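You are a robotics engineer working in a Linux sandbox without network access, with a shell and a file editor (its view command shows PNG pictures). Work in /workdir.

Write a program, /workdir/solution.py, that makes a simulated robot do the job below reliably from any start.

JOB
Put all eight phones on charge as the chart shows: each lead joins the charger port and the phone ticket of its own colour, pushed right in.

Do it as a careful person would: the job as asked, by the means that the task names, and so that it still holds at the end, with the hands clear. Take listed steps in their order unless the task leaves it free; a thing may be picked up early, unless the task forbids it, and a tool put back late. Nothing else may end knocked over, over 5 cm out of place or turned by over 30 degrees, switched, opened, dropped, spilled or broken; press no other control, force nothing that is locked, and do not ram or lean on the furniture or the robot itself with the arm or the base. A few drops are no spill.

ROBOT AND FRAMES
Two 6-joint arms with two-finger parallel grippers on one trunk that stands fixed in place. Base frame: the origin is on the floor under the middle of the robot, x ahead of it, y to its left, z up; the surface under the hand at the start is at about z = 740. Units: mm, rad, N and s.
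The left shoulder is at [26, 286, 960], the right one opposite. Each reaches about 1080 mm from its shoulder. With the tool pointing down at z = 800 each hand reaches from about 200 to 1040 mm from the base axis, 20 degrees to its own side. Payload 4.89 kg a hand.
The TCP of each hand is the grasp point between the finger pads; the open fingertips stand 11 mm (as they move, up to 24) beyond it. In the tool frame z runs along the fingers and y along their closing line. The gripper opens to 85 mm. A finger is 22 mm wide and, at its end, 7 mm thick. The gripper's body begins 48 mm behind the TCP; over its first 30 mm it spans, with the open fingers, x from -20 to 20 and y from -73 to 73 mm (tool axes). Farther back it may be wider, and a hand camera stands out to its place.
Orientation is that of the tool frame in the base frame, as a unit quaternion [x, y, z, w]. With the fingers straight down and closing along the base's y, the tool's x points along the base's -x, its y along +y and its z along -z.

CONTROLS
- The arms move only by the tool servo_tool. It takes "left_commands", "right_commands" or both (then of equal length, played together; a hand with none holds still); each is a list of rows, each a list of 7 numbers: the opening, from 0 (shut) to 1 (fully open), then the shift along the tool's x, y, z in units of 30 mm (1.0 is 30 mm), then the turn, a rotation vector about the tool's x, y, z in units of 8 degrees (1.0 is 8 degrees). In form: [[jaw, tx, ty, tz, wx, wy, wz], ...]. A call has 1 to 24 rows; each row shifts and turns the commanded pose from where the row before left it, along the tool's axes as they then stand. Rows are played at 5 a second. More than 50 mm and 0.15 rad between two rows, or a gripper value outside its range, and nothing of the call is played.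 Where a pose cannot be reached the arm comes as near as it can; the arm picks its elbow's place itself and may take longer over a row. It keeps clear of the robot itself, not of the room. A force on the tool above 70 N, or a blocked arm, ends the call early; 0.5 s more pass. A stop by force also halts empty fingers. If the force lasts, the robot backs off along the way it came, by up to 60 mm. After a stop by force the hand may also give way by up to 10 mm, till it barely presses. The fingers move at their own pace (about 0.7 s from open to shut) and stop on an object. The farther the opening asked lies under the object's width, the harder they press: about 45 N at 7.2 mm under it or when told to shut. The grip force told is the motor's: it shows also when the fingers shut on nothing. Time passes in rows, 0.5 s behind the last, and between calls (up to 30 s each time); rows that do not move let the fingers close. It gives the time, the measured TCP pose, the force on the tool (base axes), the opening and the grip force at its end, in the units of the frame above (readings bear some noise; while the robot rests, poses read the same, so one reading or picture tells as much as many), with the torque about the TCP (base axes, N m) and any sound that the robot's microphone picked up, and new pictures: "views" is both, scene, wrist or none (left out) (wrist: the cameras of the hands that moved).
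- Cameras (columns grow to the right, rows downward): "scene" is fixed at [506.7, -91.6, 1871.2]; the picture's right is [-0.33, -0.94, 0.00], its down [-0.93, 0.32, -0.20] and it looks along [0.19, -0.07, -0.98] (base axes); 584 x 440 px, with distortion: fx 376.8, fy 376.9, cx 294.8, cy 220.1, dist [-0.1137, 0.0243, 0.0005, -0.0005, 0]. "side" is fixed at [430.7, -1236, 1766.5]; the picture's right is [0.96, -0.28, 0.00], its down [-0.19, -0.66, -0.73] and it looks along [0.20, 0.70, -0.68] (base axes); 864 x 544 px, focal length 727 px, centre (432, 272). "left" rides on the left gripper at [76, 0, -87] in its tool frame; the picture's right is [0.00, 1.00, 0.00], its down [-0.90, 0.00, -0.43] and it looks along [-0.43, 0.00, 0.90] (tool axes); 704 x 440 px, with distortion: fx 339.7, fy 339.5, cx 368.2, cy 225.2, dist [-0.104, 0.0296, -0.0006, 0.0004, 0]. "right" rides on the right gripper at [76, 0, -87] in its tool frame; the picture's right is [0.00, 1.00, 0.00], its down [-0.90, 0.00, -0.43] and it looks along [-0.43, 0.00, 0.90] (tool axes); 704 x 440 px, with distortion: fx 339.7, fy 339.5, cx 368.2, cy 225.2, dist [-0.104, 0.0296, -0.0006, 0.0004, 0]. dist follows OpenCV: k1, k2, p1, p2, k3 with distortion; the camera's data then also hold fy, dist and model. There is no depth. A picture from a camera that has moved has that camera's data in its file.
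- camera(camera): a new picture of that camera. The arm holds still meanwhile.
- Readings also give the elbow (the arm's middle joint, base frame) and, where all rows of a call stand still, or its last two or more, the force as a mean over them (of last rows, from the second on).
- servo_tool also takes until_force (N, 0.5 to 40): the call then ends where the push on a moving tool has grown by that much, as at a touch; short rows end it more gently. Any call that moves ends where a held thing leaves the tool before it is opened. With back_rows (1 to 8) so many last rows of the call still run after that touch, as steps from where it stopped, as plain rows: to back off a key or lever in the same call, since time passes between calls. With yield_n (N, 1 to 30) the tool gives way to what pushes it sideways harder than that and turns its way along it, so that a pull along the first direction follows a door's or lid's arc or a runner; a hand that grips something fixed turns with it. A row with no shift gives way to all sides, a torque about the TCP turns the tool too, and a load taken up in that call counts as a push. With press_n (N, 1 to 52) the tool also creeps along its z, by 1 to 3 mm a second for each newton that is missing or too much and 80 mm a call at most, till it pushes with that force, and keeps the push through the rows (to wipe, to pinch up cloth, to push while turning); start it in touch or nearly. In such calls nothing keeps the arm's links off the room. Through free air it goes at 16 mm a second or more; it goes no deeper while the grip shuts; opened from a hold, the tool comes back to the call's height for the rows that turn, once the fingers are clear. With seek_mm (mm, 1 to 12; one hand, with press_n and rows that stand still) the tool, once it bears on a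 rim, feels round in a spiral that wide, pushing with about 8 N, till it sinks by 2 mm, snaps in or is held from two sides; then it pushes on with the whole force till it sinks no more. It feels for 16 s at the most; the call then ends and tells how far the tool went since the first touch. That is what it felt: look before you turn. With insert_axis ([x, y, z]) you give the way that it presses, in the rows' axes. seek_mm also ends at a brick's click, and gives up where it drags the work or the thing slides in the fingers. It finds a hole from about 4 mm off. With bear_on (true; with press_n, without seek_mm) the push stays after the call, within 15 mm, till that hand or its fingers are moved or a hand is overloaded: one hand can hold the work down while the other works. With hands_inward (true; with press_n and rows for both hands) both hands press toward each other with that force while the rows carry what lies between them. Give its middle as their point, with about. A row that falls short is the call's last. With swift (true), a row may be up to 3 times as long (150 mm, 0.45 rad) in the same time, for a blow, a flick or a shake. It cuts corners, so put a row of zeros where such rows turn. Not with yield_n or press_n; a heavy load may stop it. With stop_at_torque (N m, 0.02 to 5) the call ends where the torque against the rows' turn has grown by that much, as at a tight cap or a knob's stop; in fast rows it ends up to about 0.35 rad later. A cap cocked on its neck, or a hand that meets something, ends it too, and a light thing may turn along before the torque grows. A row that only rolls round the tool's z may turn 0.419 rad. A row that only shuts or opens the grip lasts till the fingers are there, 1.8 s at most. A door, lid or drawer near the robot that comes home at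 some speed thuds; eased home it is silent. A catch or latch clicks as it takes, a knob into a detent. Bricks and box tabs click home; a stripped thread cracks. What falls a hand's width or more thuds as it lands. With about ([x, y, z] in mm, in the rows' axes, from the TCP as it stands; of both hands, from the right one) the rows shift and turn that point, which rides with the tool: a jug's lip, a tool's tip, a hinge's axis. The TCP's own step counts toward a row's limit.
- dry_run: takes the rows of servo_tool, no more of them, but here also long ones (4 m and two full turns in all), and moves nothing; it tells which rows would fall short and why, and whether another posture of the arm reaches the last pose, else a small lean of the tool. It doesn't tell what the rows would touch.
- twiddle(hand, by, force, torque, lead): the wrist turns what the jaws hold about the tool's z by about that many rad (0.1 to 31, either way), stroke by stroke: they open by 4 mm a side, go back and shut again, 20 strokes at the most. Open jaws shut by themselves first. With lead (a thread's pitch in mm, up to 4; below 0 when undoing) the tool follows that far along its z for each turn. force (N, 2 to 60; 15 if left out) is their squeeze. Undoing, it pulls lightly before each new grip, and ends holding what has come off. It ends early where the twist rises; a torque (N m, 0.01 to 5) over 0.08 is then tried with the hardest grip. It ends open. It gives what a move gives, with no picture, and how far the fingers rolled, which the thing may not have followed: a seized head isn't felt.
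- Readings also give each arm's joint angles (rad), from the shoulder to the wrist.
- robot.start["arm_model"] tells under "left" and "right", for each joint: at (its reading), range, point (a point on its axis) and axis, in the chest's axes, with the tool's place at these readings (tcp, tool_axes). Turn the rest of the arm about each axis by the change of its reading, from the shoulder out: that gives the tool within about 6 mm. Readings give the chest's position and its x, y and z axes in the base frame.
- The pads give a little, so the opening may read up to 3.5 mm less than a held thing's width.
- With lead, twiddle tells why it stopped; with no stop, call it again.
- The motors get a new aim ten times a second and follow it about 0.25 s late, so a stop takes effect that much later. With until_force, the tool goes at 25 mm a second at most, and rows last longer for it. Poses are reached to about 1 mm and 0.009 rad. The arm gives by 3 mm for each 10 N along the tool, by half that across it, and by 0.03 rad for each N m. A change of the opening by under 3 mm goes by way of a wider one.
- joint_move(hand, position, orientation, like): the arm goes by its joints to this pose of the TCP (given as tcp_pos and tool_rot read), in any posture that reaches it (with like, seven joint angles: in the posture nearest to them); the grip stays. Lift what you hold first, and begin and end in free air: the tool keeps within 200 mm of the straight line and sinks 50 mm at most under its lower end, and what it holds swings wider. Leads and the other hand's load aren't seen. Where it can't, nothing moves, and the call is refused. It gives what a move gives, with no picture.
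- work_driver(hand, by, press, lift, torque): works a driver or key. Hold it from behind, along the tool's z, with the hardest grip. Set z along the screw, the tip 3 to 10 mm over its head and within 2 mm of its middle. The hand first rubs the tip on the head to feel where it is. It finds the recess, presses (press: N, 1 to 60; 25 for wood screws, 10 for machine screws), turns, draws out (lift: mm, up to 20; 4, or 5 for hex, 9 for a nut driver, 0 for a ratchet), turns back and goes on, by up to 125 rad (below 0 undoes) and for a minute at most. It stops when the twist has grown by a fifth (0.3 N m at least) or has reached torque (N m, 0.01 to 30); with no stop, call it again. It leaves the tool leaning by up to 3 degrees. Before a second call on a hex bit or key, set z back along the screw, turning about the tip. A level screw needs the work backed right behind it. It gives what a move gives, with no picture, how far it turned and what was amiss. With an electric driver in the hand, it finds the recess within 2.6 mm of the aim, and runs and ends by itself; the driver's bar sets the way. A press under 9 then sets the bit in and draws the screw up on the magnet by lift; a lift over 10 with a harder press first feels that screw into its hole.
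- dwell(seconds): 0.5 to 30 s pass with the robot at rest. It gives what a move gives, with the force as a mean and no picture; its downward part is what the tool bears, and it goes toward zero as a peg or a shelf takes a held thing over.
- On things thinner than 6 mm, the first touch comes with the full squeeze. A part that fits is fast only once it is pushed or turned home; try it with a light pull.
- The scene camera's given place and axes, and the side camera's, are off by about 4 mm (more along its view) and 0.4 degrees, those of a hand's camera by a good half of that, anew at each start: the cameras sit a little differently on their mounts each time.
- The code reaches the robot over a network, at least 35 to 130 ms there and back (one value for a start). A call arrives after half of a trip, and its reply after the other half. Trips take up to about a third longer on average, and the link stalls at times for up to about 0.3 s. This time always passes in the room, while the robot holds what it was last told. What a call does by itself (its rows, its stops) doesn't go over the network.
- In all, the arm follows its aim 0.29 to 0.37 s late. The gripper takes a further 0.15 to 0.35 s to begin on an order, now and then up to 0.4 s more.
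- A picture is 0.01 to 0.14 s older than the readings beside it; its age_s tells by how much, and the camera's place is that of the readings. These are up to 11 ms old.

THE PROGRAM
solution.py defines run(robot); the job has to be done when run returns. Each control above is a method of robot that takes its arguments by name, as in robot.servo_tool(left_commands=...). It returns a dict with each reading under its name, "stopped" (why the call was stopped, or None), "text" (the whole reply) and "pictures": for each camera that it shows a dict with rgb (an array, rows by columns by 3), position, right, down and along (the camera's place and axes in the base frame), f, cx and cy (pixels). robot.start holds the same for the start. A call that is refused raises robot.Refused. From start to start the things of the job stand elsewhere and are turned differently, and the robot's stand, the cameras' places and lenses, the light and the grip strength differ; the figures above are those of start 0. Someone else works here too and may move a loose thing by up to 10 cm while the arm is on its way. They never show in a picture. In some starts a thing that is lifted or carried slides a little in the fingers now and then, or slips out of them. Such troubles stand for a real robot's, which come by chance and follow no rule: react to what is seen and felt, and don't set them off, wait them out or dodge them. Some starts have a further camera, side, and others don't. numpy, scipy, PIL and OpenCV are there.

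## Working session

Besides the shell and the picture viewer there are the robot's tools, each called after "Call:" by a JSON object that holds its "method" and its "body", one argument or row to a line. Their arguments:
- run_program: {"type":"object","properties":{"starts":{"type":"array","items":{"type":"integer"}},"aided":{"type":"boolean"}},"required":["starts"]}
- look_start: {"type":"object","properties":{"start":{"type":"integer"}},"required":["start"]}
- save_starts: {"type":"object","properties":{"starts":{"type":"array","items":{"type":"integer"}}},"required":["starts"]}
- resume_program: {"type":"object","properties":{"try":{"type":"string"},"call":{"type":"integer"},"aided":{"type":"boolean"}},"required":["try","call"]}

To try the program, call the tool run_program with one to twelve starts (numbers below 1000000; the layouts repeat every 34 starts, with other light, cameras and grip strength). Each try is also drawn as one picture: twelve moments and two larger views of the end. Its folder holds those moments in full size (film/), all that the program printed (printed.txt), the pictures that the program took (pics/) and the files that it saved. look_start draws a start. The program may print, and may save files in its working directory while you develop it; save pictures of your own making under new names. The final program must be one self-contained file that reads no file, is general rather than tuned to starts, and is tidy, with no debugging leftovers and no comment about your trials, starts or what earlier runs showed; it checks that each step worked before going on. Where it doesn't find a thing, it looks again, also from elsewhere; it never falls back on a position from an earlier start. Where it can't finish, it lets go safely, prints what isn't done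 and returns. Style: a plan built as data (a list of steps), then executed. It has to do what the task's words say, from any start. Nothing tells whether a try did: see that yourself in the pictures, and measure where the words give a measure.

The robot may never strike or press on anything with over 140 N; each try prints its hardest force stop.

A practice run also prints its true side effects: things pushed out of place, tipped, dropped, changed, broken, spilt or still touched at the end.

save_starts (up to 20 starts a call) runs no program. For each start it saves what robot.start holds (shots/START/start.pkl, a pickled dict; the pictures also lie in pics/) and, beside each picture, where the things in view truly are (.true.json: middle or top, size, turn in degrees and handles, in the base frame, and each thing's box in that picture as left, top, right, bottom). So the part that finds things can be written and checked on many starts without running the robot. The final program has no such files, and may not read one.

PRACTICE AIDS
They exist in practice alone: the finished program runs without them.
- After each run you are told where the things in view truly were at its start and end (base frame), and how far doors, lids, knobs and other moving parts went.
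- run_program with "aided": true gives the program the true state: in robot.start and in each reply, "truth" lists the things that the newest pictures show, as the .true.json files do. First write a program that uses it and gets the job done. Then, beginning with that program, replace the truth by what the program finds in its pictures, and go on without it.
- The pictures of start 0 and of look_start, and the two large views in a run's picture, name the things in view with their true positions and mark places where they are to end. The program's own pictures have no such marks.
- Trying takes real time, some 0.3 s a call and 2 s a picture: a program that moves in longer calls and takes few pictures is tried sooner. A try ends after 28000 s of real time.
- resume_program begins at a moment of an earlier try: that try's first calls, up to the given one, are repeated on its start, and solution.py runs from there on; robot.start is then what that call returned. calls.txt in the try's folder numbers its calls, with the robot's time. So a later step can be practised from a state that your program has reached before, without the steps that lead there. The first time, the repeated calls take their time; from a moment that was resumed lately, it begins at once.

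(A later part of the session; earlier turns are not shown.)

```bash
        self.carry(load, (-26, beside, 75), (-21, beside, PORT_HEIGHT), rest=0)

    def swing_to_socket(self, load):
        """Brings the free end of a lead before its socket in a high arch."""
        socket = self.sockets[load.colour, load.end]
        x, y, z = socket.place + [-SHAPES[socket.kind].tip, 0, PORT_HEIGHT]
        self.carry(load, self.crest(load, self.where(load)[3]), (x - 30, y, 130))
        self.check_hold(load)
        self.carry(load, (x - 12, y, z + 12), rest=0)

    # ------------------------------------------------------------ pushing

    def gap(self, load):
        """How far the held plug still has to go."""
        return self.sockets[load.colour, load.end].place[0] - self.where(load)[0]

    def slide(self, load, distance, **options):
        """Moves the held plug along the way in."""
        return load.arm.move(load.arm.pose + distance * np.r_[self.site.axes[:, 0], 0, 0, 0], **options)

    def push(self, load, force, beyond):
        """Pushes with up to that force; tells whether the plug snapped home."""
        since = len(self.sounds)
        self.slide(load, self.gap(load) + beyond, step=1.5, until_force=force)
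        log('push', self.gap(load), load.arm.read('contact_force'), self.sounds[since:], bool(load.arm.reading['stopped']))  #D
        return self.heard("snap", since)

    def enter(self, load, aside, up):
        """Lines the tip up in short steps and moves it gently into the socket; tells whether it went in."""
        socket = self.sockets[load.colour, load.end]
        x, y, z = socket.place + [-SHAPES[socket.kind].tip, aside, PORT_HEIGHT + up]
        for before in (7.0, 4.0, 3.0, 2.5):
            self.carry(load, (x - before, y, z), step=12)
            log('ready', (aside, up), self.where(load) - (x - before, y, z, 0))  #D
            if before < 7 and np.abs(self.where(load)[1:3] - [y, z]).max() < 0.5:
                break
        if (aside, up) == (0, 0): load.arm.look()  #D
        load.arm.move(self.held_at(load.hold, x + 5.5, y, z), step=1.3, until_force=10)
        log('enter', self.where(load) - (x, y, z, 0), load.arm.read('contact_force'), bool(load.arm.reading['stopped']))  #D
        return self.where(load)[0] > x + 2.7

    def push_in(self, load):
        """Feels for the hole and pushes the plug till it snaps home.

        A plug that is part of the way into a phone is left there: drawing it back would draw the phone along.
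        """
        plug, since = (load.colour, load.end), len(self.sounds)
        if any(self.enter(load, *offset) for offset in SEARCH):
            if self.heard("snap", since) or self.push(load, 18, 5.5) or self.push(load, 28, 8.0):
                return self.note_seated(*plug)
            if load.end == "phone":
                self.note_seated(*plug)
                self.silent.add(plug)
                raise Trouble("the plug didn't click")
        self.slide(load, self.gap(load) - SHAPES[self.sockets[plug].kind].tip - 8, step=4)
        self.missed.add(plug)
        raise Trouble("the plug didn't go in")

    def deliver(self, load):
        """Takes the held plug into its socket, or else lays it down again."""
        try:
            self.lift(load)
            if on_edge(load.lay):
                load = self.hand_over(load)
            if load.colour in self.loose():
                self.fly_to_port(load)
            else:
                self.swing_to_socket(load)
            self.push_in(load)
        except Trouble as trouble:
            log('FAILED', trouble)  #D
            if load.arm.read("grip_width") > 1 and (load.colour, load.end) not in self.seated:
                self.lay_down(load)
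            raise trouble

    # ------------------------------------------------------------ the steps that move a lead

    def move_plug(self, colour, end, plug, views):
        """Takes a plug with whichever arm gets at it best, and lays it in a clear place."""
        arm = self.arm_to_take(plug * [1, 1, 1, 1, 1, 0], self.sockets[colour, end])
        self.lay_down(self.take(arm, colour, end, plug, views))

    def plug_in(self, colour, end):
        """Finds a plug and takes it into its socket. If no arm can do that from where it lies, it is laid elsewhere first."""
        socket = self.sockets[colour, end]
        for _ in range(3):
            plug, views = self.find(colour, end)
            arm = self.arm_to_take(plug, socket)
            if self.awkwardness(arm, plug, socket) >= 60:
                self.move_plug(colour, end, plug, views)
            elif on_edge(plug):
                return self.deliver(self.take(arm, colour, end, plug, views, backs=[FRONT_GRIP]))
            else:
                return self.deliver(self.take(arm, colour, end, plug, views, self.lean_for(arm, socket)))
        raise Stuck("no arm gets the plug to its socket")

    def set_aside(self, colour, end):
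        self.move_plug(colour, end, *self.find(colour, end))
        self.moves[colour] += 1

    def press_home(self, colour, end):
        """Takes a new grip on a plug that may not be right in, and pushes."""
        self.doubtful.discard((colour, end))
        self.pressed.add((colour, end))
        if self.push(self.take_seated(colour, end), 28, 11.0):
            self.silent.discard((colour, end))
        if (colour, end) in self.silent:
            raise Trouble("the plug didn't click")

    def land_again(self, colour):
        """Draws the USB plug out and brings it in anew, so that the phone plug comes to lie elsewhere."""
        self.stuck.discard((colour, "phone"))
        load = self.take_seated(colour, "charger")
        if load.arm.read("grip_width") > SHAPES["usb"].width + 1:
            raise Trouble("a cable is caught between the fingers")
        if not self.slide(load, -SHAPES["usb"].tip - 8, step=3, until_force=35):
            raise Trouble("the plug didn't come out")
        self.note_unseated(colour, "charger")
        x, y, _ = self.site.to_local(self.expected[colour, "phone"])
        self.carry(load, (-30, port_y(colour), 110), (min(x - HANG[0], -60), y, 250), rest=0)
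        self.deliver(load)

    def free_lead(self, colour):
        """Takes a loose lead by its cable and lays it in the open."""
        self.stuck.discard((colour, "charger"))
        self.sighted.pop((colour, "charger"), None)
        near = self.expected.get((colour, "charger"), self.site.to_base([-165, port_y(colour), 0]))
        x, y, _ = self.site.to_local(near)
        views = [self.look_from(min(x - 50, -90) + ahead, y + aside, 250) for ahead, aside in ((-50, 0), (30, 65), (30, -65))]
        arm, pose, opening = self.plan_pinch(views, colour, near)
        if not 0.8 < self.reach_down(arm, pose, opening, 4.0) < 14:
            raise Trouble("the fingers missed the cable")
        self.lay_down(Load(arm, hold_at(0, depth=2, back=40), colour, "charger", pose))

    def park(self):
        for arm in list(self.arms):
            self.rest(arm)


# ---------------------------------------------------------------- the plan

Step = namedtuple("Step", "action arguments", defaults=[()])
MOST_ROUNDS = 40
MOST_SETBACKS = 8


def plan_looking(job):
    """The steps that bring the knowledge of the table up to date."""
    if not job.sockets:
        return [Step(Job.locate_charger), Step(Job.measure_sockets), Step(Job.survey_leads)]
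    plan = [Step(Job.measure_phone, (colour,)) for colour, end in sorted(job.missed) if end == "phone"]
    if job.heard("pop") or not job.unfinished():
        plan.append(Step(Job.inspect_plugs))
    return plan + [Step(Job.survey_leads)] * bool(job.loose())


def plan_work(job):
    """The steps that remain, up to the first that lays a loose lead elsewhere. Begun leads come first."""
    hopeful = [colour for colour in COLOURS if job.setbacks[colour] < MOST_SETBACKS]
    plan = [Step(Job.press_home, plug) for plug in sorted(job.doubtful | job.silent) if plug[0] in hopeful]
    begun = tuple((colour, False) for colour in job.unfinished() if colour in hopeful and colour not in job.loose())
    for index, (colour, aside) in enumerate(begun + job.order([colour for colour in job.loose() if colour in hopeful])):
        if index == 0 and colour in job.loose() and (colour, "charger") in job.stuck:
            return plan + [Step(Job.free_lead, (colour,))]
        if aside:
            return plan + [Step(Job.set_aside, (colour, "charger"))]
        if (colour, "charger") in job.seated and (colour, "phone") in job.stuck:
            plan.append(Step(Job.land_again, (colour,)))
        plan += [Step(Job.plug_in, (colour, end)) for end in ENDS if (colour, end) not in job.seated]
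    return plan


def execute(job, plan):
    """Runs the steps up to the first that fails, freeing the hands after each; tells whether all worked."""
    for action, arguments in plan:
        log('==', action.__name__, *arguments)  #D
        try:
            try:
                action(job, *arguments)
            finally:
                job.let_go()
        except (Trouble, job.robot.Refused) as trouble:
            log('TROUBLE', trouble)  #D
            print(f"{' '.join((action.__name__, *arguments))}: {trouble}")
            job.setbacks.update(arguments[:1])
            if isinstance(trouble, Stuck) and arguments not in job.seated:
                job.stuck.add(arguments)
            return False
    return True


def run(robot):
    robot = Spy(robot)  #D
    job = Job(robot)
    for _ in range(MOST_ROUNDS):
        if execute(job, plan_looking(job)):
            plan = plan_work(job)
            if not plan:
                break
            execute(job, plan)
    if job.seated: job.look_from(-60, 0, 330)  #D
    execute(job, [Step(Job.park)])
    done = job.seated - job.doubtful - job.silent
    undone = [f"{colour} at the {end}" for colour, end in product(COLOURS, ENDS) if (colour, end) not in done]
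    print("Not plugged in: " + ", ".join(undone) if undone else "All eight phones are on charge.")
E
python - <<'E'
p='/workdir/dev/p2_plug.py'; s=open(p).read()
s=s.replace('''def open_table(view''','''def upright_sides(kind, pose):
    """How far apart those sides of a plug are that stand upright."""
    return SHAPES[kind].thick if on_edge(pose) else SHAPES[kind].width


def open_table(view''')
open(p,'w').write(s)
E
./build.sh; cat tmp/e8.py
```

```text
1729 solution.py
import sys,time; sys.path.insert(0,'/workdir/dev')
from tools import *
L=lib(); globals().update(vars(L))
class Rb: pass
for a in sys.argv[1:]:
    R=Run(a.replace('/','_start'),L); ns=sorted(R.files)[8:12]; views=[R.view(n) for n in ns]
    rb=Rb(); rb.start=pickle.load(open(f'shots/{a.split("/")[1]}/start.pkl','rb'))
    J=Job(rb); J.site=R.site; J.map=TableMap(R.site)
    PY=dict(orange=269,red=194,yellow=119,blue=31,green=-44,pink=-119,purple=-194,white=-269)
    for c in COLOURS:
        J.sockets[c,'charger']=Socket(np.array([0.,port_y(c),0]),'usb'); J.sockets[c,'phone']=Socket(np.array([80.,PY[c],SOCKET_HEIGHT[KIND[c]]]),KIND[c])
    it=iter(views+views[:2]); J.look_from=lambda *p: next(it); J.loc=lambda p:np.zeros(6)
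    t=time.time(); J.survey_leads(); t1=time.time(); o=J.order(); print(a,o,'%.1f %.1f'%(t1-t,time.time()-t1))
    for i,c in enumerate(o):
        s,cost=J.landing(c,J.map.clutter(o[i+1:])); print('   ',c,(s-[0,port_y(c)]).round(),round(cost),end=';')
    print()
    ends=sorted(R.files)[-2:]; vs=[R.view(n) for n in ends]
    if a=='011/8':
        os.environ['V']='1'
        for (c,e),so in J.sockets.items(): looks_seated(vs,c,so.kind,J.home_of(so))
        del os.environ['V']
```

```bash
cd /workdir; ls; wc -l dev/*.py solution.py; cat build.sh; ls runs | tail -30
```

```text
build.sh
data
dev
mk.sh
old
pics
runs
shots
solution.py
start0
tmp
    40 dev/base0.py
    49 dev/geo.py
   350 dev/p1_base.py
   344 dev/p2_plug.py
    59 dev/p3_phone.py
   158 dev/p4_arm.py
   779 dev/p5_job.py
    36 dev/tools.py
    39 dev/x_debug.py
   104 dev/x_edge.py
    52 dev/x_hang.py
    19 dev/x_survey.py
    19 dev/x_tol.py
  1729 solution.py
  3777 total
#!/bin/bash
cd /workdir
if [ "$1" = final ]; then cat dev/p[0-9]_*.py | grep -v '#D$' > solution.py; else cat dev/p[0-9]_*.py dev/x_debug.py > solution.py; fi
python -m pyflakes solution.py 2>/dev/null; python -c "import solution" && wc -l solution.py
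010_start2
010_start7
010_start8
011_start0
011_start1
011_start2
011_start27
011_start29
011_start3
011_start7
011_start8
012_start14
012_start3
012_start8
013_start11
013_start8
014_start11
015_start0
015_start1
015_start16
015_start2
015_start21
015_start27
015_start29
015_start3
016_start0
016_start1
016_start16
016_start34
016_start50
```

```bash
cd /workdir; cat dev/p1_base.py
```

```text
"""Puts eight phones on charge: each lead goes from the charger port to the phone of its colour.

Units are mm, degrees and N. A hand's pose is (x, y, z, heading, lean, roll): the fingers point
down, the camera rides behind them, and a held plug points along the heading.
"""
from collections import Counter, namedtuple
from functools import cache
from itertools import product

import cv2
import numpy as np
from scipy.optimize import least_squares
from scipy.spatial.transform import Rotation

HANDS = ("left", "right")
COLOURS = ("red", "orange", "yellow", "green", "blue", "purple", "pink", "white")  # ports, from the left
HUES = {"red": (348, 374), "orange": (14, 43), "yellow": (43, 80), "green": (90, 175),
        "blue": (195, 248), "purple": (248, 294), "pink": (294, 348)}

# The charger and the rack, from the middle of the row of ports; x is the way in.
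PORT_PITCH = 45.0
PORT_HEIGHT = 30.0
FRONT_LABEL = (28.0, 22.0)
TOP_LABEL = (28.0, 25.0)
TOP_LABEL_AT = (15.45, 20.1)
CHARGER_BOX = np.array([[0.0, -187.0, -30.0], [55.0, 187.0, 20.0]])
RACK_BOX = np.array([[79.0, -316.0, 28.0], [250.0, 316.0, 52.0]])
TABLE_FRONT = -283.0
TABLE_SIDE = 640.0
PHONE_FACE = 80.0
SOCKET_HEIGHT = {"flat": 40.3, "round": 43.3}
TICKETS = {"flat": ((93.0, 111.0), 45.0), "round": ((144.0, 152.0), 51.0)}    # x range and z, by the phone's socket
TICKET_WIDTH = 33
SOCKET_SIZE = {"usb": (13.2, 5.7), "flat": (9.6, 3.6), "round": (4.6, 4.6)}

# A plug's body (length, width, thickness, corner radius) and the length of its metal tip.
Shape = namedtuple("Shape", "length width thick corner tip")
SHAPES = {"usb": Shape(22.0, 16.0, 8.0, 2.0, 9.0), "flat": Shape(20.0, 12.0, 6.5, 2.5, 7.0),
          "round": Shape(22.0, 9.0, 9.0, 2.5, 14.0)}
SLEEVE = (10.0, 2.9, 2.1)   # length and radii of the sleeve between body and cable
CABLE_RADIUS = 1.8

FINGER_REACH = 23.7     # fingertips beyond the TCP when nearly shut
FINGER_WIDTH = 22.0
FINGER_THICK = 7.0
FULL_OPENING = 85.0
CAMERA_AT = (-75.7, 0.0, 87.4)      # from the TCP, with x along the heading and z up
FINGER_ROW = 255        # the fingers hide nothing above this row of a hand's picture
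GRIP_BACK = 17.5        # the fingers' middle behind a plug's front face
TRAVEL_HEIGHT = 135.0   # of the TCP over the table; the fingers then clear all leads and phones

# A lead that is held by one plug.
FLIGHT_HEIGHT = 400.0   # of that plug, for the other to hang clear of everything
TOUCH_HEIGHT = 290.0    # of that plug, for the other to rest on the table
HANG = (-80.0, 14.0)    # the hanging plug is this far ahead, and this far to the side that the lead bends to
CURL = 45.0             # a landed plug turns this far to that side
STRETCH = 243.0         # with its plugs this far apart a lead lies still and flat
LAID = np.array([[40, 0], [0, 0], [-30, 0], [-70, -30], [-120, -70], [-170, -50], [-215, -15], [-STRETCH, 0]])  # its course then
LOOP_ROOM = (160.0, 85.0)   # a finished lead's loop needs this much before the charger and beside its sockets
UP = np.array([0.0, 0.0, 1.0])


class Trouble(Exception):
    """A step didn't work this time."""


class Stuck(Trouble):
    """A plug can't be taken where it lies."""


# ---------------------------------------------------------------- geometry

def attitude(heading, lean=0.0, roll=0.0):
    """Axes of a thing that points along the heading with its nose raised by lean."""
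    return Rotation.from_euler("ZYX", [heading, -lean, roll], degrees=True).as_matrix()


def tool_axes(pose):
    return attitude(*pose[3:6]) * [-1.0, 1.0, -1.0]


def angles_of(axes):
    heading, dip, roll = Rotation.from_matrix(axes).as_euler("ZYX", degrees=True)
    return np.array([heading, -dip, roll])


def wrap(angle):
    return (angle + 180.0) % 360.0 - 180.0


def unit(vectors):
    return vectors / np.maximum(np.linalg.norm(vectors, axis=-1, keepdims=True), 1e-9)


def sample(image, pixels):
    """The image's values at an array of (column, row) places; zero outside it."""
    flat = pixels.reshape(-1, pixels.shape[-2], 2).astype(np.float32)
    values = cv2.remap(image, flat[..., 0], flat[..., 1], cv2.INTER_LINEAR)
    return values.reshape(pixels.shape[:-1] + image.shape[2:])


def ramp(values, low, high):
    return np.clip((values - low) / (high - low), 0.0, 1.0)


def disc(diameter):
    return cv2.getStructuringElement(cv2.MORPH_ELLIPSE, (diameter, diameter))


# ---------------------------------------------------------------- pictures

class View:
    """A picture with the camera that took it."""

    def __init__(self, picture, mount=None):
        self.rgb = np.asarray(picture["rgb"], np.float32)
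        self.size = np.array(self.rgb.shape[1::-1])
        self.focal = np.array([picture["f"], picture.get("fy", picture["f"])])
        self.centre = np.array([picture["cx"], picture["cy"]])
        self.dist = np.array(picture.get("dist", np.zeros(5)), float)
        self.told_place = np.array(picture["position"], float)
        told = np.array([picture["right"], picture["down"], picture["along"]], float).T
        self.told_axes = Rotation.from_matrix(told).as_matrix()
        self.remount(np.zeros(6) if mount is None else mount)
        self.maps = {}
        self.grey = self.table_colour()

    def remount(self, mount):
        """Corrects the told pose by a shift (mm) and a turn (0.01 rad) in the camera's axes."""
        self.place = self.told_place + self.told_axes @ mount[:3]
        self.axes = self.told_axes @ Rotation.from_rotvec(mount[3:] / 100).as_matrix()
        return self

    def project(self, points):
        local = (np.asarray(points, float) - self.place) @ self.axes
        depth = np.maximum(local[..., 2], 1.0)
        x, y = local[..., 0] / depth, local[..., 1] / depth
        k1, k2, p1, p2, k3 = self.dist
        r = np.minimum(x * x + y * y, 4.0)
        scale = 1 + r * (k1 + r * (k2 + r * k3))
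        bent = np.stack([x * scale + 2 * p1 * x * y + p2 * (r + 2 * x * x),
                         y * scale + p1 * (r + 2 * y * y) + 2 * p2 * x * y], -1)
        return bent * self.focal + self.centre

    def inside(self, pixels, margin=3):
        return ((pixels > margin) & (pixels < self.size - 1 - margin)).all(-1)

    def table_colour(self):
        """The colour of the grey table, which fills most of the brighter part of a picture."""
        pixels = self.rgb[:int(0.62 * self.size[1]):4, ::4].reshape(-1, 3)
        top = pixels.max(1)
        plain = pixels[top - pixels.min(1) < 0.22 * top]
        if len(plain) < 100:
            plain = pixels
        level = plain.sum(1)
        return np.median(plain[level >= 0.7 * np.percentile(level, 85)], 0)

    def tones(self):
        """Hue, chroma, saturation and lightness, with the table as a neutral grey of lightness 1."""
        if "tones" not in self.maps:
            light, grey = (-np.log(1 - values / 262) for values in (cv2.GaussianBlur(self.rgb, (0, 0), 0.6), self.grey))
            even = ((1 - np.exp(-light * grey.mean() / grey)) / (1 - np.exp(-grey.mean()))).astype(np.float32)
            top, bottom = even.max(2), even.min(2)
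            hue = cv2.cvtColor(even, cv2.COLOR_RGB2HSV)[..., 0]
            self.maps["tones"] = hue, top - bottom, (top - bottom) / (top + 0.12), even.mean(2)
        return self.maps["tones"]

    def hue_match(self, colour):
        low, high = HUES[colour]
        return ramp((high - low) / 2 - np.abs(wrap(self.tones()[0] - (low + high) / 2)), -3, 3)

    def likeness(self, colour):
        """How much each pixel looks like that colour, from 0 to 1."""
        if colour not in self.maps:
            _, _, saturation, level = self.tones()
            if colour == "white":
                floor = cv2.blur(cv2.morphologyEx(level, cv2.MORPH_OPEN, disc(45)), (15, 15))
                usual = cv2.medianBlur(np.clip(100 * level, 0, 255).astype(np.uint8), 71) / 100
                lifted = level / (np.maximum(floor, usual) + 0.02)
                like = ramp(lifted, 1.08, 1.2) * ramp(saturation, 0.16, 0.09) * ramp(level, 0.45, 0.65)
            else:
                full = 0.18 if colour == "pink" else 0.34
                like = self.hue_match(colour) * ramp(saturation, 0.3 * full, full)
            self.maps[colour] = like.astype(np.float32)
        return self.maps[colour]

    def signal(self, colour):
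        """An image that falls steeply at the outline of a thing of that colour."""
        if (colour, "signal") not in self.maps:
            _, chroma, saturation, level = self.tones()
            if colour == "white":
                signal = 0.8 * np.sqrt(np.maximum(level - chroma, 0.0)) * ramp(saturation, 0.4, 0.15)
            else:
                gain = 1.5 if colour == "pink" else 1.0
                signal = gain * self.hue_match(colour) * np.maximum(np.sqrt(chroma * saturation) - 0.03, 0.0)
            self.maps[colour, "signal"] = signal.astype(np.float32)
        return self.maps[colour, "signal"]


def level_grid(x_range, y_range, z, step):
    """Points of a level rectangle, with x down the rows and y along the columns."""
    x, y = np.meshgrid(np.arange(*x_range, step), np.arange(*y_range, step), indexing="ij")
    return np.stack([x, y, np.full_like(x, z, dtype=float)], -1)


def image_normals(view, points, outward, along):
    """Pixels of edge points, and the edges' outward normals in the picture."""
    pixels = view.project(points)
    tangent = unit(view.project(points + 0.1 * along) - pixels)
    normals = tangent[:, ::-1] * [-1, 1]
    side = ((view.project(points + 0.1 * outward) - pixels) * normals).sum(1)
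    return pixels, normals * np.sign(side)[:, None]


def peak(values, places):
    """Place and height of each row's highest value, between the samples."""
    best = np.clip(values.argmax(1), 1, len(places) - 2)
    before, at, after = (values[np.arange(len(best)), best + shift] for shift in (-1, 0, 1))
    shift = np.clip(0.5 * (before - after) / np.minimum(before - 2 * at + after, -1e-6), -1, 1)
    return places[best] + shift * (places[1] - places[0]), at


def falling_edges(image, pixels, normals, reach):
    """How far along each normal the image falls most steeply, and by how much a pixel."""
    steps = np.arange(-reach - 1, reach + 1.01, 0.25)
    profile = sample(image, pixels[:, None] + steps[:, None] * normals[:, None])
    return peak(profile[:, :-4] - profile[:, 4:], steps[2:-2])


# ---------------------------------------------------------------- the charger

class Site:
    """The charger's frame."""

    def __init__(self, x, y, z, heading):
        self.origin = np.array([x, y, z], float)
        self.heading = float(heading)
        self.axes = attitude(heading)
        self.table = z - PORT_HEIGHT
        self.boxes = {"charger": CHARGER_BOX, "rack": RACK_BOX}     # and each plug that is in its socket

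    def to_base(self, local):
        return np.asarray(local, float) @ self.axes.T + self.origin

    def to_local(self, points):
        return (np.asarray(points, float) - self.origin) @ self.axes

    def local_pose(self, pose):
        return np.r_[self.to_local(pose[:3]), pose[3] - self.heading, 0.0, 0.0]

    def pose(self, x, y, height, heading=0.0, lean=0.0):
        """A hand's pose at a height over the table."""
        return np.r_[self.to_base([x, y, height - PORT_HEIGHT]), self.heading + heading, lean, 0.0]

    def room_round(self, points):
        """The least distance of the points from the charger, the rack and the plugs in them."""
        local = self.to_local(points)
        return min(np.linalg.norm(np.maximum(np.maximum(low - local, local - high), 0), axis=-1).min()
                   for low, high in self.boxes.values())

    def hides(self, eye, points):
        """Which points those things cover for that eye."""
        start = self.to_local(eye)
        way = self.to_local(points) - start
        way = np.where(np.abs(way) < 1e-6, 1e-6, way)
        hidden = False
        for box in self.boxes.values():
            low, high = (box[0] - start) / way, (box[1] - start) / way
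            enter, leave = np.minimum(low, high).max(-1), np.maximum(low, high).min(-1)
            hidden = hidden | (enter < leave) & (enter < 1) & (leave > 0)
        return hidden


def port_y(colour):
    return (3.5 - COLOURS.index(colour)) * PORT_PITCH


def spot_charger(views, table):
    """The rough place of the row of coloured labels on the charger's top, or None."""
    step = 3.0
    grid = level_grid((450, 1100), (-750, 550), table + PORT_HEIGHT + TOP_LABEL_AT[1], step)
    pixels = [view.project(grid) for view in views]
    patches = {}
    for colour in HUES:
        seen = [cv2.blur(sample(view.likeness(colour), at), (7, 7)) for view, at in zip(views, pixels)]
        patches[colour] = 0.7 * np.max(seen, 0) + 0.3 * np.mean(seen, 0)
    best, site = 3.5, None
    for heading in np.arange(-20, 20.1, 1.0):
        axes = attitude(heading)
        score = 0
        for colour, patch in patches.items():
            dx, dy, _ = axes @ [TOP_LABEL_AT[0], port_y(colour), 0] / step
            score = score + cv2.warpAffine(patch, np.float32([[1, 0, -dy], [0, 1, -dx]]), patch.shape[::-1])
        cell = np.unravel_index(score.argmax(), score.shape)
        if score[cell] > best:
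            best, site = score[cell], Site(*grid[cell][:2], table + PORT_HEIGHT, heading)
    return site


def rectangle_edges(width, height, corner, step):
    """Rows of (a, b, outward a, outward b) along the straight parts of a rectangle."""
    rows = []
    for sign in (-1, 1):
        for a in np.linspace(corner - width / 2, width / 2 - corner, int((width - 2 * corner) / step) + 1):
            rows.append((a, sign * height / 2, 0, sign))
        for b in np.linspace(corner - height / 2, height / 2 - corner, int((height - 2 * corner) / step) + 1):
            rows.append((sign * width / 2, b, sign, 0))
    return np.array(rows, float)


def label_edges():
    """Points, outward normals and tangents of the edges of the charger's labels."""
    parts = []
    for size, second, (x, z) in ((FRONT_LABEL, UP, (0, 0)), (TOP_LABEL, np.eye(3)[0], TOP_LABEL_AT)):
        edges = rectangle_edges(*size, 4.0, 4.0)
        plane = np.array([[0.0, 1.0, 0.0], second])
        for colour in COLOURS:
            parts.append([edges[:, :2] @ plane + [x, port_y(colour), z], edges[:, 2:] @ plane, edges[:, :1:-1] @ plane])
    return [np.vstack(part) for part in zip(*parts)]


def fit_charger(views, site):
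    """Fits the charger and the hand cameras' mounts to the labels' edges.

    views maps each hand to its pictures. Gives the site, the mounts and the share of edges that agree.
    """
    points, outward, along = label_edges()
    hands = list(views)
    pairs = [(4 + 6 * index, view, view.rgb.sum(2)) for index, hand in enumerate(hands) for view in views[hand]]
    guess = np.r_[site.origin, site.heading, np.zeros(6 * len(hands))]
    height = site.origin[2]
    for reach in (14, 10, 6, 3, 2, 1.5):
        site = Site(*guess[:4])
        found = []
        for at, view, light in pairs:
            pixels, normals = image_normals(view.remount(guess[at:at + 6]), site.to_base(points),
                                            outward @ site.axes.T, along @ site.axes.T)
            offset, fall = falling_edges(light, pixels, normals, reach)
            good = (fall > 20) & (np.abs(offset) < reach) & view.inside(pixels, reach + 2)
            found.append((good, (pixels + offset[:, None] * normals)[good], normals[good]))

        def misfit(x):
            placed = Site(*x[:4]).to_base(points)
            gaps = [((view.remount(x[at:at + 6]).project(placed[good]) - target) * normals).sum(1)
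                    for (at, view, _), (good, target, normals) in zip(pairs, found)]
            return np.concatenate(gaps + [[3.0 * (x[2] - height)], x[4:] * np.tile([.2, .2, .2, .8, .8, .8], len(hands))])

        guess = least_squares(misfit, guess, loss="cauchy", f_scale=reach / 4, max_nfev=12).x
    agree = np.mean(np.abs(misfit(guess)) < 0.6)
    return Site(*guess[:4]), {hand: guess[4 + 6 * i:10 + 6 * i] for i, hand in enumerate(hands)}, agree
```

```bash
cd /workdir; cat dev/p2_plug.py
```

```text
# ---------------------------------------------------------------- the plugs
# A plug's pose is (x, y, z, heading, lean, roll) of the middle of its body's front face.

def ring(x, width, thick, corner):
    """Points round a rounded rectangle across a plug's axis."""
    turn = np.radians((np.arange(4)[:, None] * 90 + np.arange(0, 91, 30)).ravel())
    quarter = np.repeat([[1, 1], [-1, 1], [-1, -1], [1, -1]], 4, 0)
    points = quarter * [width / 2 - corner, thick / 2 - corner] + corner * np.c_[np.cos(turn), np.sin(turn)]
    return np.c_[np.full(len(points), x), points]


def solids(kind):
    """Corner points of a plug's body and of its sleeve."""
    shape = SHAPES[kind]
    length, wide, narrow = SLEEVE
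    body = [ring(x, shape.width, shape.thick, shape.corner) for x in (-0.2, 0.2 - shape.length)]
    sleeve = [ring(-shape.length - back, 2 * radius, 2 * radius, radius) for back, radius in ((0, wide), (length, narrow))]
    return np.vstack(body), np.vstack(sleeve)


def placed(pose, points):
    return np.asarray(points, float) @ attitude(*pose[3:6]).T + pose[:3]


def outline(view, kind, pose, spacing=1.2):
    """Points (in the plug's axes) on the plug's outline in a picture, and its normals there."""
    hulls = []
    for corners in solids(kind):
        pixels = view.project(placed(pose, corners)).astype(np.float32)
        order = cv2.convexHull(pixels, returnPoints=False).ravel()
        hulls.append((corners[order], pixels[order]))
    points, normals = [], []
    for index, (corners, pixels) in enumerate(hulls):
        ahead = np.roll(np.arange(len(corners)), -1)
        run = np.r_[0, np.cumsum(np.linalg.norm(pixels[ahead] - pixels, axis=1))]
        apart = spacing * view.focal[0] / np.linalg.norm(pose[:3] - view.place)
        at = np.arange(0, run[-1], max(apart, run[-1] / 200))
        edge = np.searchsorted(run, at, "right") - 1
        part = ((at - run[edge]) / np.maximum(np.diff(run)[edge], 1e-6))[:, None]
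        on = corners[edge] * (1 - part) + corners[ahead][edge] * part
        seen = pixels[edge] * (1 - part) + pixels[ahead][edge] * part
        normal = unit(pixels[ahead] - pixels)[edge][:, ::-1] * [1, -1]
        normal *= np.sign(((seen - pixels.mean(0)) * normal).sum(1))[:, None]
        free = np.array([cv2.pointPolygonTest(hulls[1 - index][1], (float(u), float(v)), True) < -0.6 * apart
                         for u, v in seen], bool)
        free &= on[:, 0] > 0.3 - SHAPES[kind].length - SLEEVE[0]
        points.append(on[free])
        normals.append(normal[free])
    return np.vstack(points), np.vstack(normals)


def edge_strength(fall):
    return np.clip((fall - 0.008) / 0.03, 0.0, 1.0)


def fit_plug(views, colour, kind, start, spread, reaches=(4.0, 2.5, 1.5), table=None, around=None):
    """Fits a plug's pose to its outline in the pictures; gives the pose and the share of the outline that agrees.

    spread tells how far the pose may be from around (or from start), along the plug's own axes.
    """
    pose = np.array(start, float)
    around = pose.copy() if around is None else np.array(around, float)
    axes, body = attitude(*around[3:]), solids(kind)[0]
    for reach in reaches:
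        found, count = [], 0
        for view in views:
            points, normals = outline(view, kind, pose)
            pixels = view.project(placed(pose, points))
            offset, fall = falling_edges(view.signal(colour), pixels, normals, reach)
            weight = edge_strength(fall) * (np.abs(offset) < reach) * view.inside(pixels)
            found.append((view, points, pixels + offset[:, None] * normals, normals, weight))
            count += view.inside(pixels).sum()

        def gaps(x):
            return [((view.project(placed(x, points)) - target) * normals).sum(1) for view, points, target, normals, _ in found]

        def misfit(x):
            scale = max(0.5, reach / 3)
            soft = [0.8 * weight * np.sign(gap) * scale * np.sqrt(np.log1p((gap / scale) ** 2))
                    for gap, (*_, weight) in zip(gaps(x), found)]
            prior = np.r_[(x[:3] - around[:3]) @ axes, x[3:] - around[3:]] / spread
            resting = []
            if table is not None:
                lift = placed(x, body)[:, 2].min() - table
                resting = [4 * lift if lift < 0 else np.sqrt(2 * np.log1p((lift / 0.4) ** 2))]
            return np.concatenate(soft + [prior, resting])

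        pose = least_squares(misfit, pose, x_scale=[1, 1, 1, 3, 3, 6], diff_step=None, max_nfev=12).x
    agree = sum((weight * (np.abs(gap) < 1.0)).sum() for gap, (*_, weight) in zip(gaps(pose), found))
    return pose, agree / max(count, 20)


def silhouette_kernel(kind, heading, slope, size):
    """A lying plug as it shows on a map of 1 mm cells, and the length of its outline."""
    shape, fine = SHAPES[kind], 4
    kernel = np.zeros((size * fine, size * fine), np.uint8)
    back = -shape.length - SLEEVE[0]
    cable = np.vstack([ring(x, 2 * CABLE_RADIUS, 2 * CABLE_RADIUS, CABLE_RADIUS) for x in (back, back - 4)])
    for corners in (*solids(kind), cable):
        points = (corners + [shape.length / 2, 0, 0]) @ attitude(heading).T
        cells = (points[:, :2] + points[:, 2:] * slope + size / 2) * fine - 0.5
        cv2.fillConvexPoly(kernel, cv2.convexHull(np.round(cells[:, ::-1]).astype(np.int32)), 255)
    length = cv2.arcLength(cv2.findContours(kernel, cv2.RETR_EXTERNAL, cv2.CHAIN_APPROX_TC89_L1)[0][0], True) / fine
    return cv2.resize(kernel.astype(np.float32) / 255, (size, size), interpolation=cv2.INTER_AREA), length


def best_lie(view, colour, kind, spot):
    """The pose of a lying plug near the spot whose outline best follows the picture's edges, and its score."""
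    size, slack = 61, 11
    half = size // 2 + slack
    grid = level_grid((spot[0] - half, spot[0] + half + 0.5), (spot[1] - half, spot[1] + half + 0.5), spot[2], 1.0)
    signal = cv2.GaussianBlur(sample(view.signal(colour), view.project(grid)), (0, 0), 0.7)
    down, across = np.gradient(signal)
    steep = np.hypot(down, across) + 1e-6
    edge = edge_strength(steep * 0.7) / steep
    outflow = -(np.gradient(down * edge, axis=0) + np.gradient(across * edge, axis=1)).astype(np.float32)
    slope = (spot[:2] - view.place[:2]) / (view.place[2] - spot[2])
    best = (-1.0, None)
    for heading in range(-180, 180, 9):
        kernel, length = silhouette_kernel(kind, heading, slope, size)
        _, score, _, (column, row) = cv2.minMaxLoc(cv2.matchTemplate(outflow, kernel, cv2.TM_CCORR) / length)
        if score > best[0]:
            middle = spot + [row - slack, column - slack, 0]
            best = (score, np.r_[middle + attitude(heading)[:, 0] * SHAPES[kind].length / 2, heading, 0.0, 0.0])
    return best[1], best[0]


def body_colours(view, kind, pose):
    """The mean likeness of the plug's body to each colour."""
    shape = SHAPES[kind]
    x, y = np.meshgrid(np.linspace(1 - shape.length, -1, 12), np.linspace(0.7 - shape.width / 2, shape.width / 2 - 0.7, 9))
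    pixels = view.project(placed(pose, np.stack([x, y, np.zeros_like(x)], -1)))
    return {colour: float(sample(view.likeness(colour), pixels).mean()) for colour in COLOURS}


def shows_colour(view, colour, kind, pose):
    shares = body_colours(view, kind, pose)
    if colour == "white":
        return shares.pop("white") > 0.4 and sum(shares.values()) < 0.22 and shares["pink"] < 0.1
    return shares[colour] > (0.2 if colour == "pink" else 0.6)


Sighting = namedtuple("Sighting", "pose score")


def middle_of(pose, kind):
    return placed(pose, [-SHAPES[kind].length / 2, 0, 0])


def resting_poses(site, kind, pose):
    """A plug at that place and heading as it lies flat and, unless it is round, as it stands on its edge."""
    shape = SHAPES[kind]
    return [np.r_[pose[:2], site.table + height / 2, pose[3], 0, roll]
            for height, roll in ((shape.thick, 0), (shape.width, 90))[:1 if kind == "round" else 2]]


def on_edge(pose):
    return abs(wrap(2 * pose[5])) > 100


def upright_sides(kind, pose):
    """How far apart those sides of a plug are that stand upright."""
    return SHAPES[kind].thick if on_edge(pose) else SHAPES[kind].width


def open_table(view, site, grid):
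    """Which points just over the table a picture shows well."""
    local = site.to_local(grid)
    shown = view.inside(view.project(grid), 6) & (local[..., 0] > TABLE_FRONT - 45) & (local[..., 0] < 220)
    shown &= np.linalg.norm(grid - view.place, axis=-1) < min(560, 1.7 * (view.place[2] - site.table))
    shown &= (local[..., 0] < PHONE_FACE - 10) | (np.abs(local[..., 1]) > RACK_BOX[1, 1] + 15)
    return shown & ~site.hides(view.place, grid)


def spot_plugs(view, site, colour, kind, near=None):
    """The plugs of that colour and kind that seem to lie on the table in a picture, the best first."""
    centre, radius = (view.place, 400) if near is None else (near, 45)
    grid = level_grid(centre[0] + np.array([-radius, radius]), centre[1] + np.array([-radius, radius]), site.table + 4, 2.0)
    pixels = view.project(grid)
    bulk = cv2.GaussianBlur(sample(view.likeness(colour), pixels) * open_table(view, site, grid), (0, 0), 2.0)
    if colour == "white":
        level = sample(view.tones()[3], pixels)
        bulk *= level / (cv2.blur(level, (25, 25)) + 0.2)
    lies = []
    for _ in range(12 if colour == "white" else 6):
        _, height, _, (column, row) = cv2.minMaxLoc(bulk)
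        if height < 0.35:
            break
        cv2.circle(bulk, (column, row), 8, 0.0, -1)
        lies.append(Sighting(*best_lie(view, colour, kind, grid[row, column])))
    found = []
    for pose, score in sorted(lies, key=lambda lie: -lie.score)[:4]:
        new = all(np.linalg.norm(pose[:2] - other.pose[:2]) > 10 for other in found)
        if score > 0.35 and new and open_table(view, site, middle_of(pose, kind)):
            fits = []
            for start in resting_poses(site, kind, pose):
                if not fits or fits[0].score < 0.7:
                    fits.append(Sighting(*fit_plug([view], colour, kind, start, (4, 4, 0.5, 8, 3, 5), (2.5, 1.5))))
            pose, agree = max(fits, key=lambda fit: fit.score - 0.1 * on_edge(fit.pose))
            if shows_colour(view, colour, kind, pose):
                found.append(Sighting(pose, (score + agree) / 2))
    return sorted(found, key=lambda sighting: -sighting.score)


def raised_to_match(view, other, colour, kind, pose):
    """The pose, slid along the line of sight of one picture to where it fits the other best."""
    sight = view.place - middle_of(pose, kind)
    shifts = np.arange(0, 90, 1.0)[:, None] * sight / sight[2]
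    points, normals = outline(other, kind, pose)
    pixels = other.project(placed(pose, points) + shifts[:, None])
    fall = sample(other.signal(colour), pixels - 2 * normals) - sample(other.signal(colour), pixels + 2 * normals)
    score = np.clip(fall / 0.15, -0.5, 1.0).mean(1) - 0.001 * shifts[:, 2]
    return pose + np.r_[shifts[score.argmax()], 0, 0, 0]


def measure_plug(views, site, colour, kind, near):
    """The pose in space of the plug near a spot, from two close pictures. It lies flat unless they show otherwise."""
    best = Sighting(None, 0.0)
    for view, other in (views, views[::-1]):
        for sighting in spot_plugs(view, site, colour, kind, near)[:2]:
            starts = resting_poses(site, kind, sighting.pose)
            fits = [Sighting(*fit_plug(views, colour, kind, starts[0], (5, 5, 0.02, 10, 0.05, 0.05)))]
            for start in starts if fits[0].score < 0.85 else ():
                start = raised_to_match(view, other, colour, kind, start)
                pose, agree = fit_plug(views, colour, kind, start, (5, 5, 6, 10, 12, 20), (5.0, 3.5, 2.5, 1.5), site.table)
                fits.append(Sighting(pose * [1, 1, 1, 1, 1, kind != "round"], agree - 0.12))
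            for fit in fits:
                if fit.score > best.score and any(shows_colour(each, colour, kind, fit.pose) for each in views):
                    best = fit
            if best.score > 0.7:
                return best
    return best


def looks_seated(views, colour, kind, home):
    """Whether the pictures show a plug of that colour at that pose, and not drawn back from it."""
    middle = middle_of(home, kind)
    views = sorted(views, key=lambda view: np.linalg.norm(view.place - middle))[:2]
    pose, agree = fit_plug(views, colour, kind, home, (4, 0.5, 0.5, 1, 1, 1))
    back = (home[:3] - pose[:3]) @ attitude(home[3])[:, 0]
    share = max(body_colours(view, kind, pose)[colour] for view in views)
    log('inspect', colour, kind, back, agree, share)  #D
    return share > 0.2 and agree > 0.2 and (back < 2.0 or agree < 0.4)


# ---------------------------------------------------------------- the cables

def leads_through(views, points, colours=COLOURS, spared=None):
    """How surely a lead of those colours runs through each point: it has to show there in every picture.

    spared is the kind and pose of a plug that doesn't count.
    """
    seen = []
    for view in views:
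        pixels, counts = view.project(points), np.ones(view.size[::-1], np.float32)
        for corners in solids(spared[0]) if spared else ():
            hull = cv2.convexHull(np.round(view.project(placed(spared[1], corners))).astype(np.int32))
            cv2.polylines(cv2.fillConvexPoly(counts, hull, 0.0), [hull], True, 0.0, 5)
        seen.append([sample(view.likeness(colour) * counts, pixels) for colour in colours])
    return np.min(seen, 0).max(0)


def crowding(views, grid, spared=None):
    """How much lies at each point of a level grid, with the leads that hang over it counting less."""
    heights, weights = (0, 10, 19, 28, 37, 46, 55), (1.0, 0.4, 0.3, 0.3, 0.2, 0.2, 0.2)
    return sum(weight * leads_through(views, grid + height * UP, spared=spared) for height, weight in zip(heights, weights))


def cable_stretches(views, site, colour, near):
    """Poses on fairly straight and level stretches of a lead round a spot, heading toward that spot."""
    found = []
    for height in np.arange(2.0, 75.0, 3.0):
        grid = level_grid(near[0] + np.array([-170, 130]), near[1] + np.array([-170, 170]), site.table + height, 1.5)
        points = grid[leads_through(views, grid, [colour]) > 0.5]
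        found.append(points[~np.any([site.hides(view.place, points) for view in views], 0)])
    points = np.vstack(found)
    stretches = []
    for point in points[np.unique(np.round(points / 7), axis=0, return_index=True)[1]]:
        around = points[np.linalg.norm(points - point, axis=1) < 13]
        if len(around) < 20:
            continue
        middle = around.mean(0)
        spread, axes = np.linalg.eigh(np.cov(around.T * [[1], [1], [0.5]]))
        along = axes[:, 2] * np.sign(axes[:2, 2] @ (near - middle)[:2] + 1e-9)
        if spread[2] > 30 and spread[1] < 6 and abs(along[2]) < 0.3:
            stretches.append(np.r_[middle, np.degrees(np.arctan2(along[1], along[0])), 0, 0])
    return stretches


class TableMap:
    """Where the leads lie, as wide pictures show them. Places and poses are in the site's frame."""

    CELL = 2.0

    def __init__(self, site):
        self.site = site
        self.grid = level_grid((TABLE_FRONT + 5, 90.0), (-TABLE_SIDE, TABLE_SIDE), 3 - PORT_HEIGHT, self.CELL)
        self.leads = {colour: np.zeros(self.grid.shape[:2], np.float32) for colour in COLOURS}

    def update(self, views):
        """Takes each place that the pictures show from the nearest of them."""
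        points, nearest = self.site.to_base(self.grid), np.full(self.grid.shape[:2], 1.6)
        for view in views:
            pixels = view.project(points)
            slant = np.linalg.norm(points - view.place, axis=-1) / (view.place[2] - self.site.table)
            shown = view.inside(pixels) & (pixels[..., 1] < FINGER_ROW) & (slant < nearest) & ~self.site.hides(view.place, points)
            nearest[shown] = slant[shown]
            for colour, lead in self.leads.items():
                lead[shown] = sample(view.likeness(colour), pixels)[shown]

    def course(self, colour):
        """The places that a lead runs through, without stray specks of its colour."""
        lead = self.leads[colour] > 0.4
        labels = cv2.connectedComponents(cv2.dilate(lead.astype(np.uint8), disc(9)))[1]
        areas = np.bincount(labels.ravel(), lead.ravel())
        return self.grid[lead & (areas > max(0.3 * areas.max(), 30))[labels]]

    def at(self, image, places):
        """The values of a map at an array of places."""
        return sample(image, (places[..., 1::-1] - self.grid[0, 0, 1::-1]) / self.CELL)

    def clutter(self, colours):
        """A map of how near those leads are: about 1 on a cable, and 0.1 at 40 mm from it."""
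        leads = sum((self.leads[colour] for colour in colours), np.zeros(self.grid.shape[:2], np.float32))
        return 12 * cv2.GaussianBlur(leads, (0, 0), 18 / self.CELL)

    def area(self, colour, pose, x_range, y_range):
        """How many square mm of a lead lie within a rectangle at a pose."""
        return self.at(self.leads[colour], placed(pose, level_grid(x_range, y_range, 0.0, self.CELL))).sum() * self.CELL ** 2

    def bend_side(self, colour, plug):
        """1 if the lead comes back on the left of its plug, and -1 if on the right."""
        left, right = (self.area(colour, plug, (-80, 20), y_range) for y_range in ((12, 70), (-70, -12)))
        return 1.0 if left > right else -1.0

    def lies_over(self, upper, lower):
        """Whether one lead breaks the other's line."""
        places = self.grid[self.leads[upper] - self.leads[lower] > 0.6]
        if not len(places):
            return False
        lines = np.array([np.outer([-11, -7, 7, 11], attitude(heading)[:, 0]) for heading in range(0, 180, 10)])
        return bool(self.at(self.leads[lower], places[:, None] + lines.reshape(-1, 3)).reshape(-1, 4).min(1).max() > 0.45)
```

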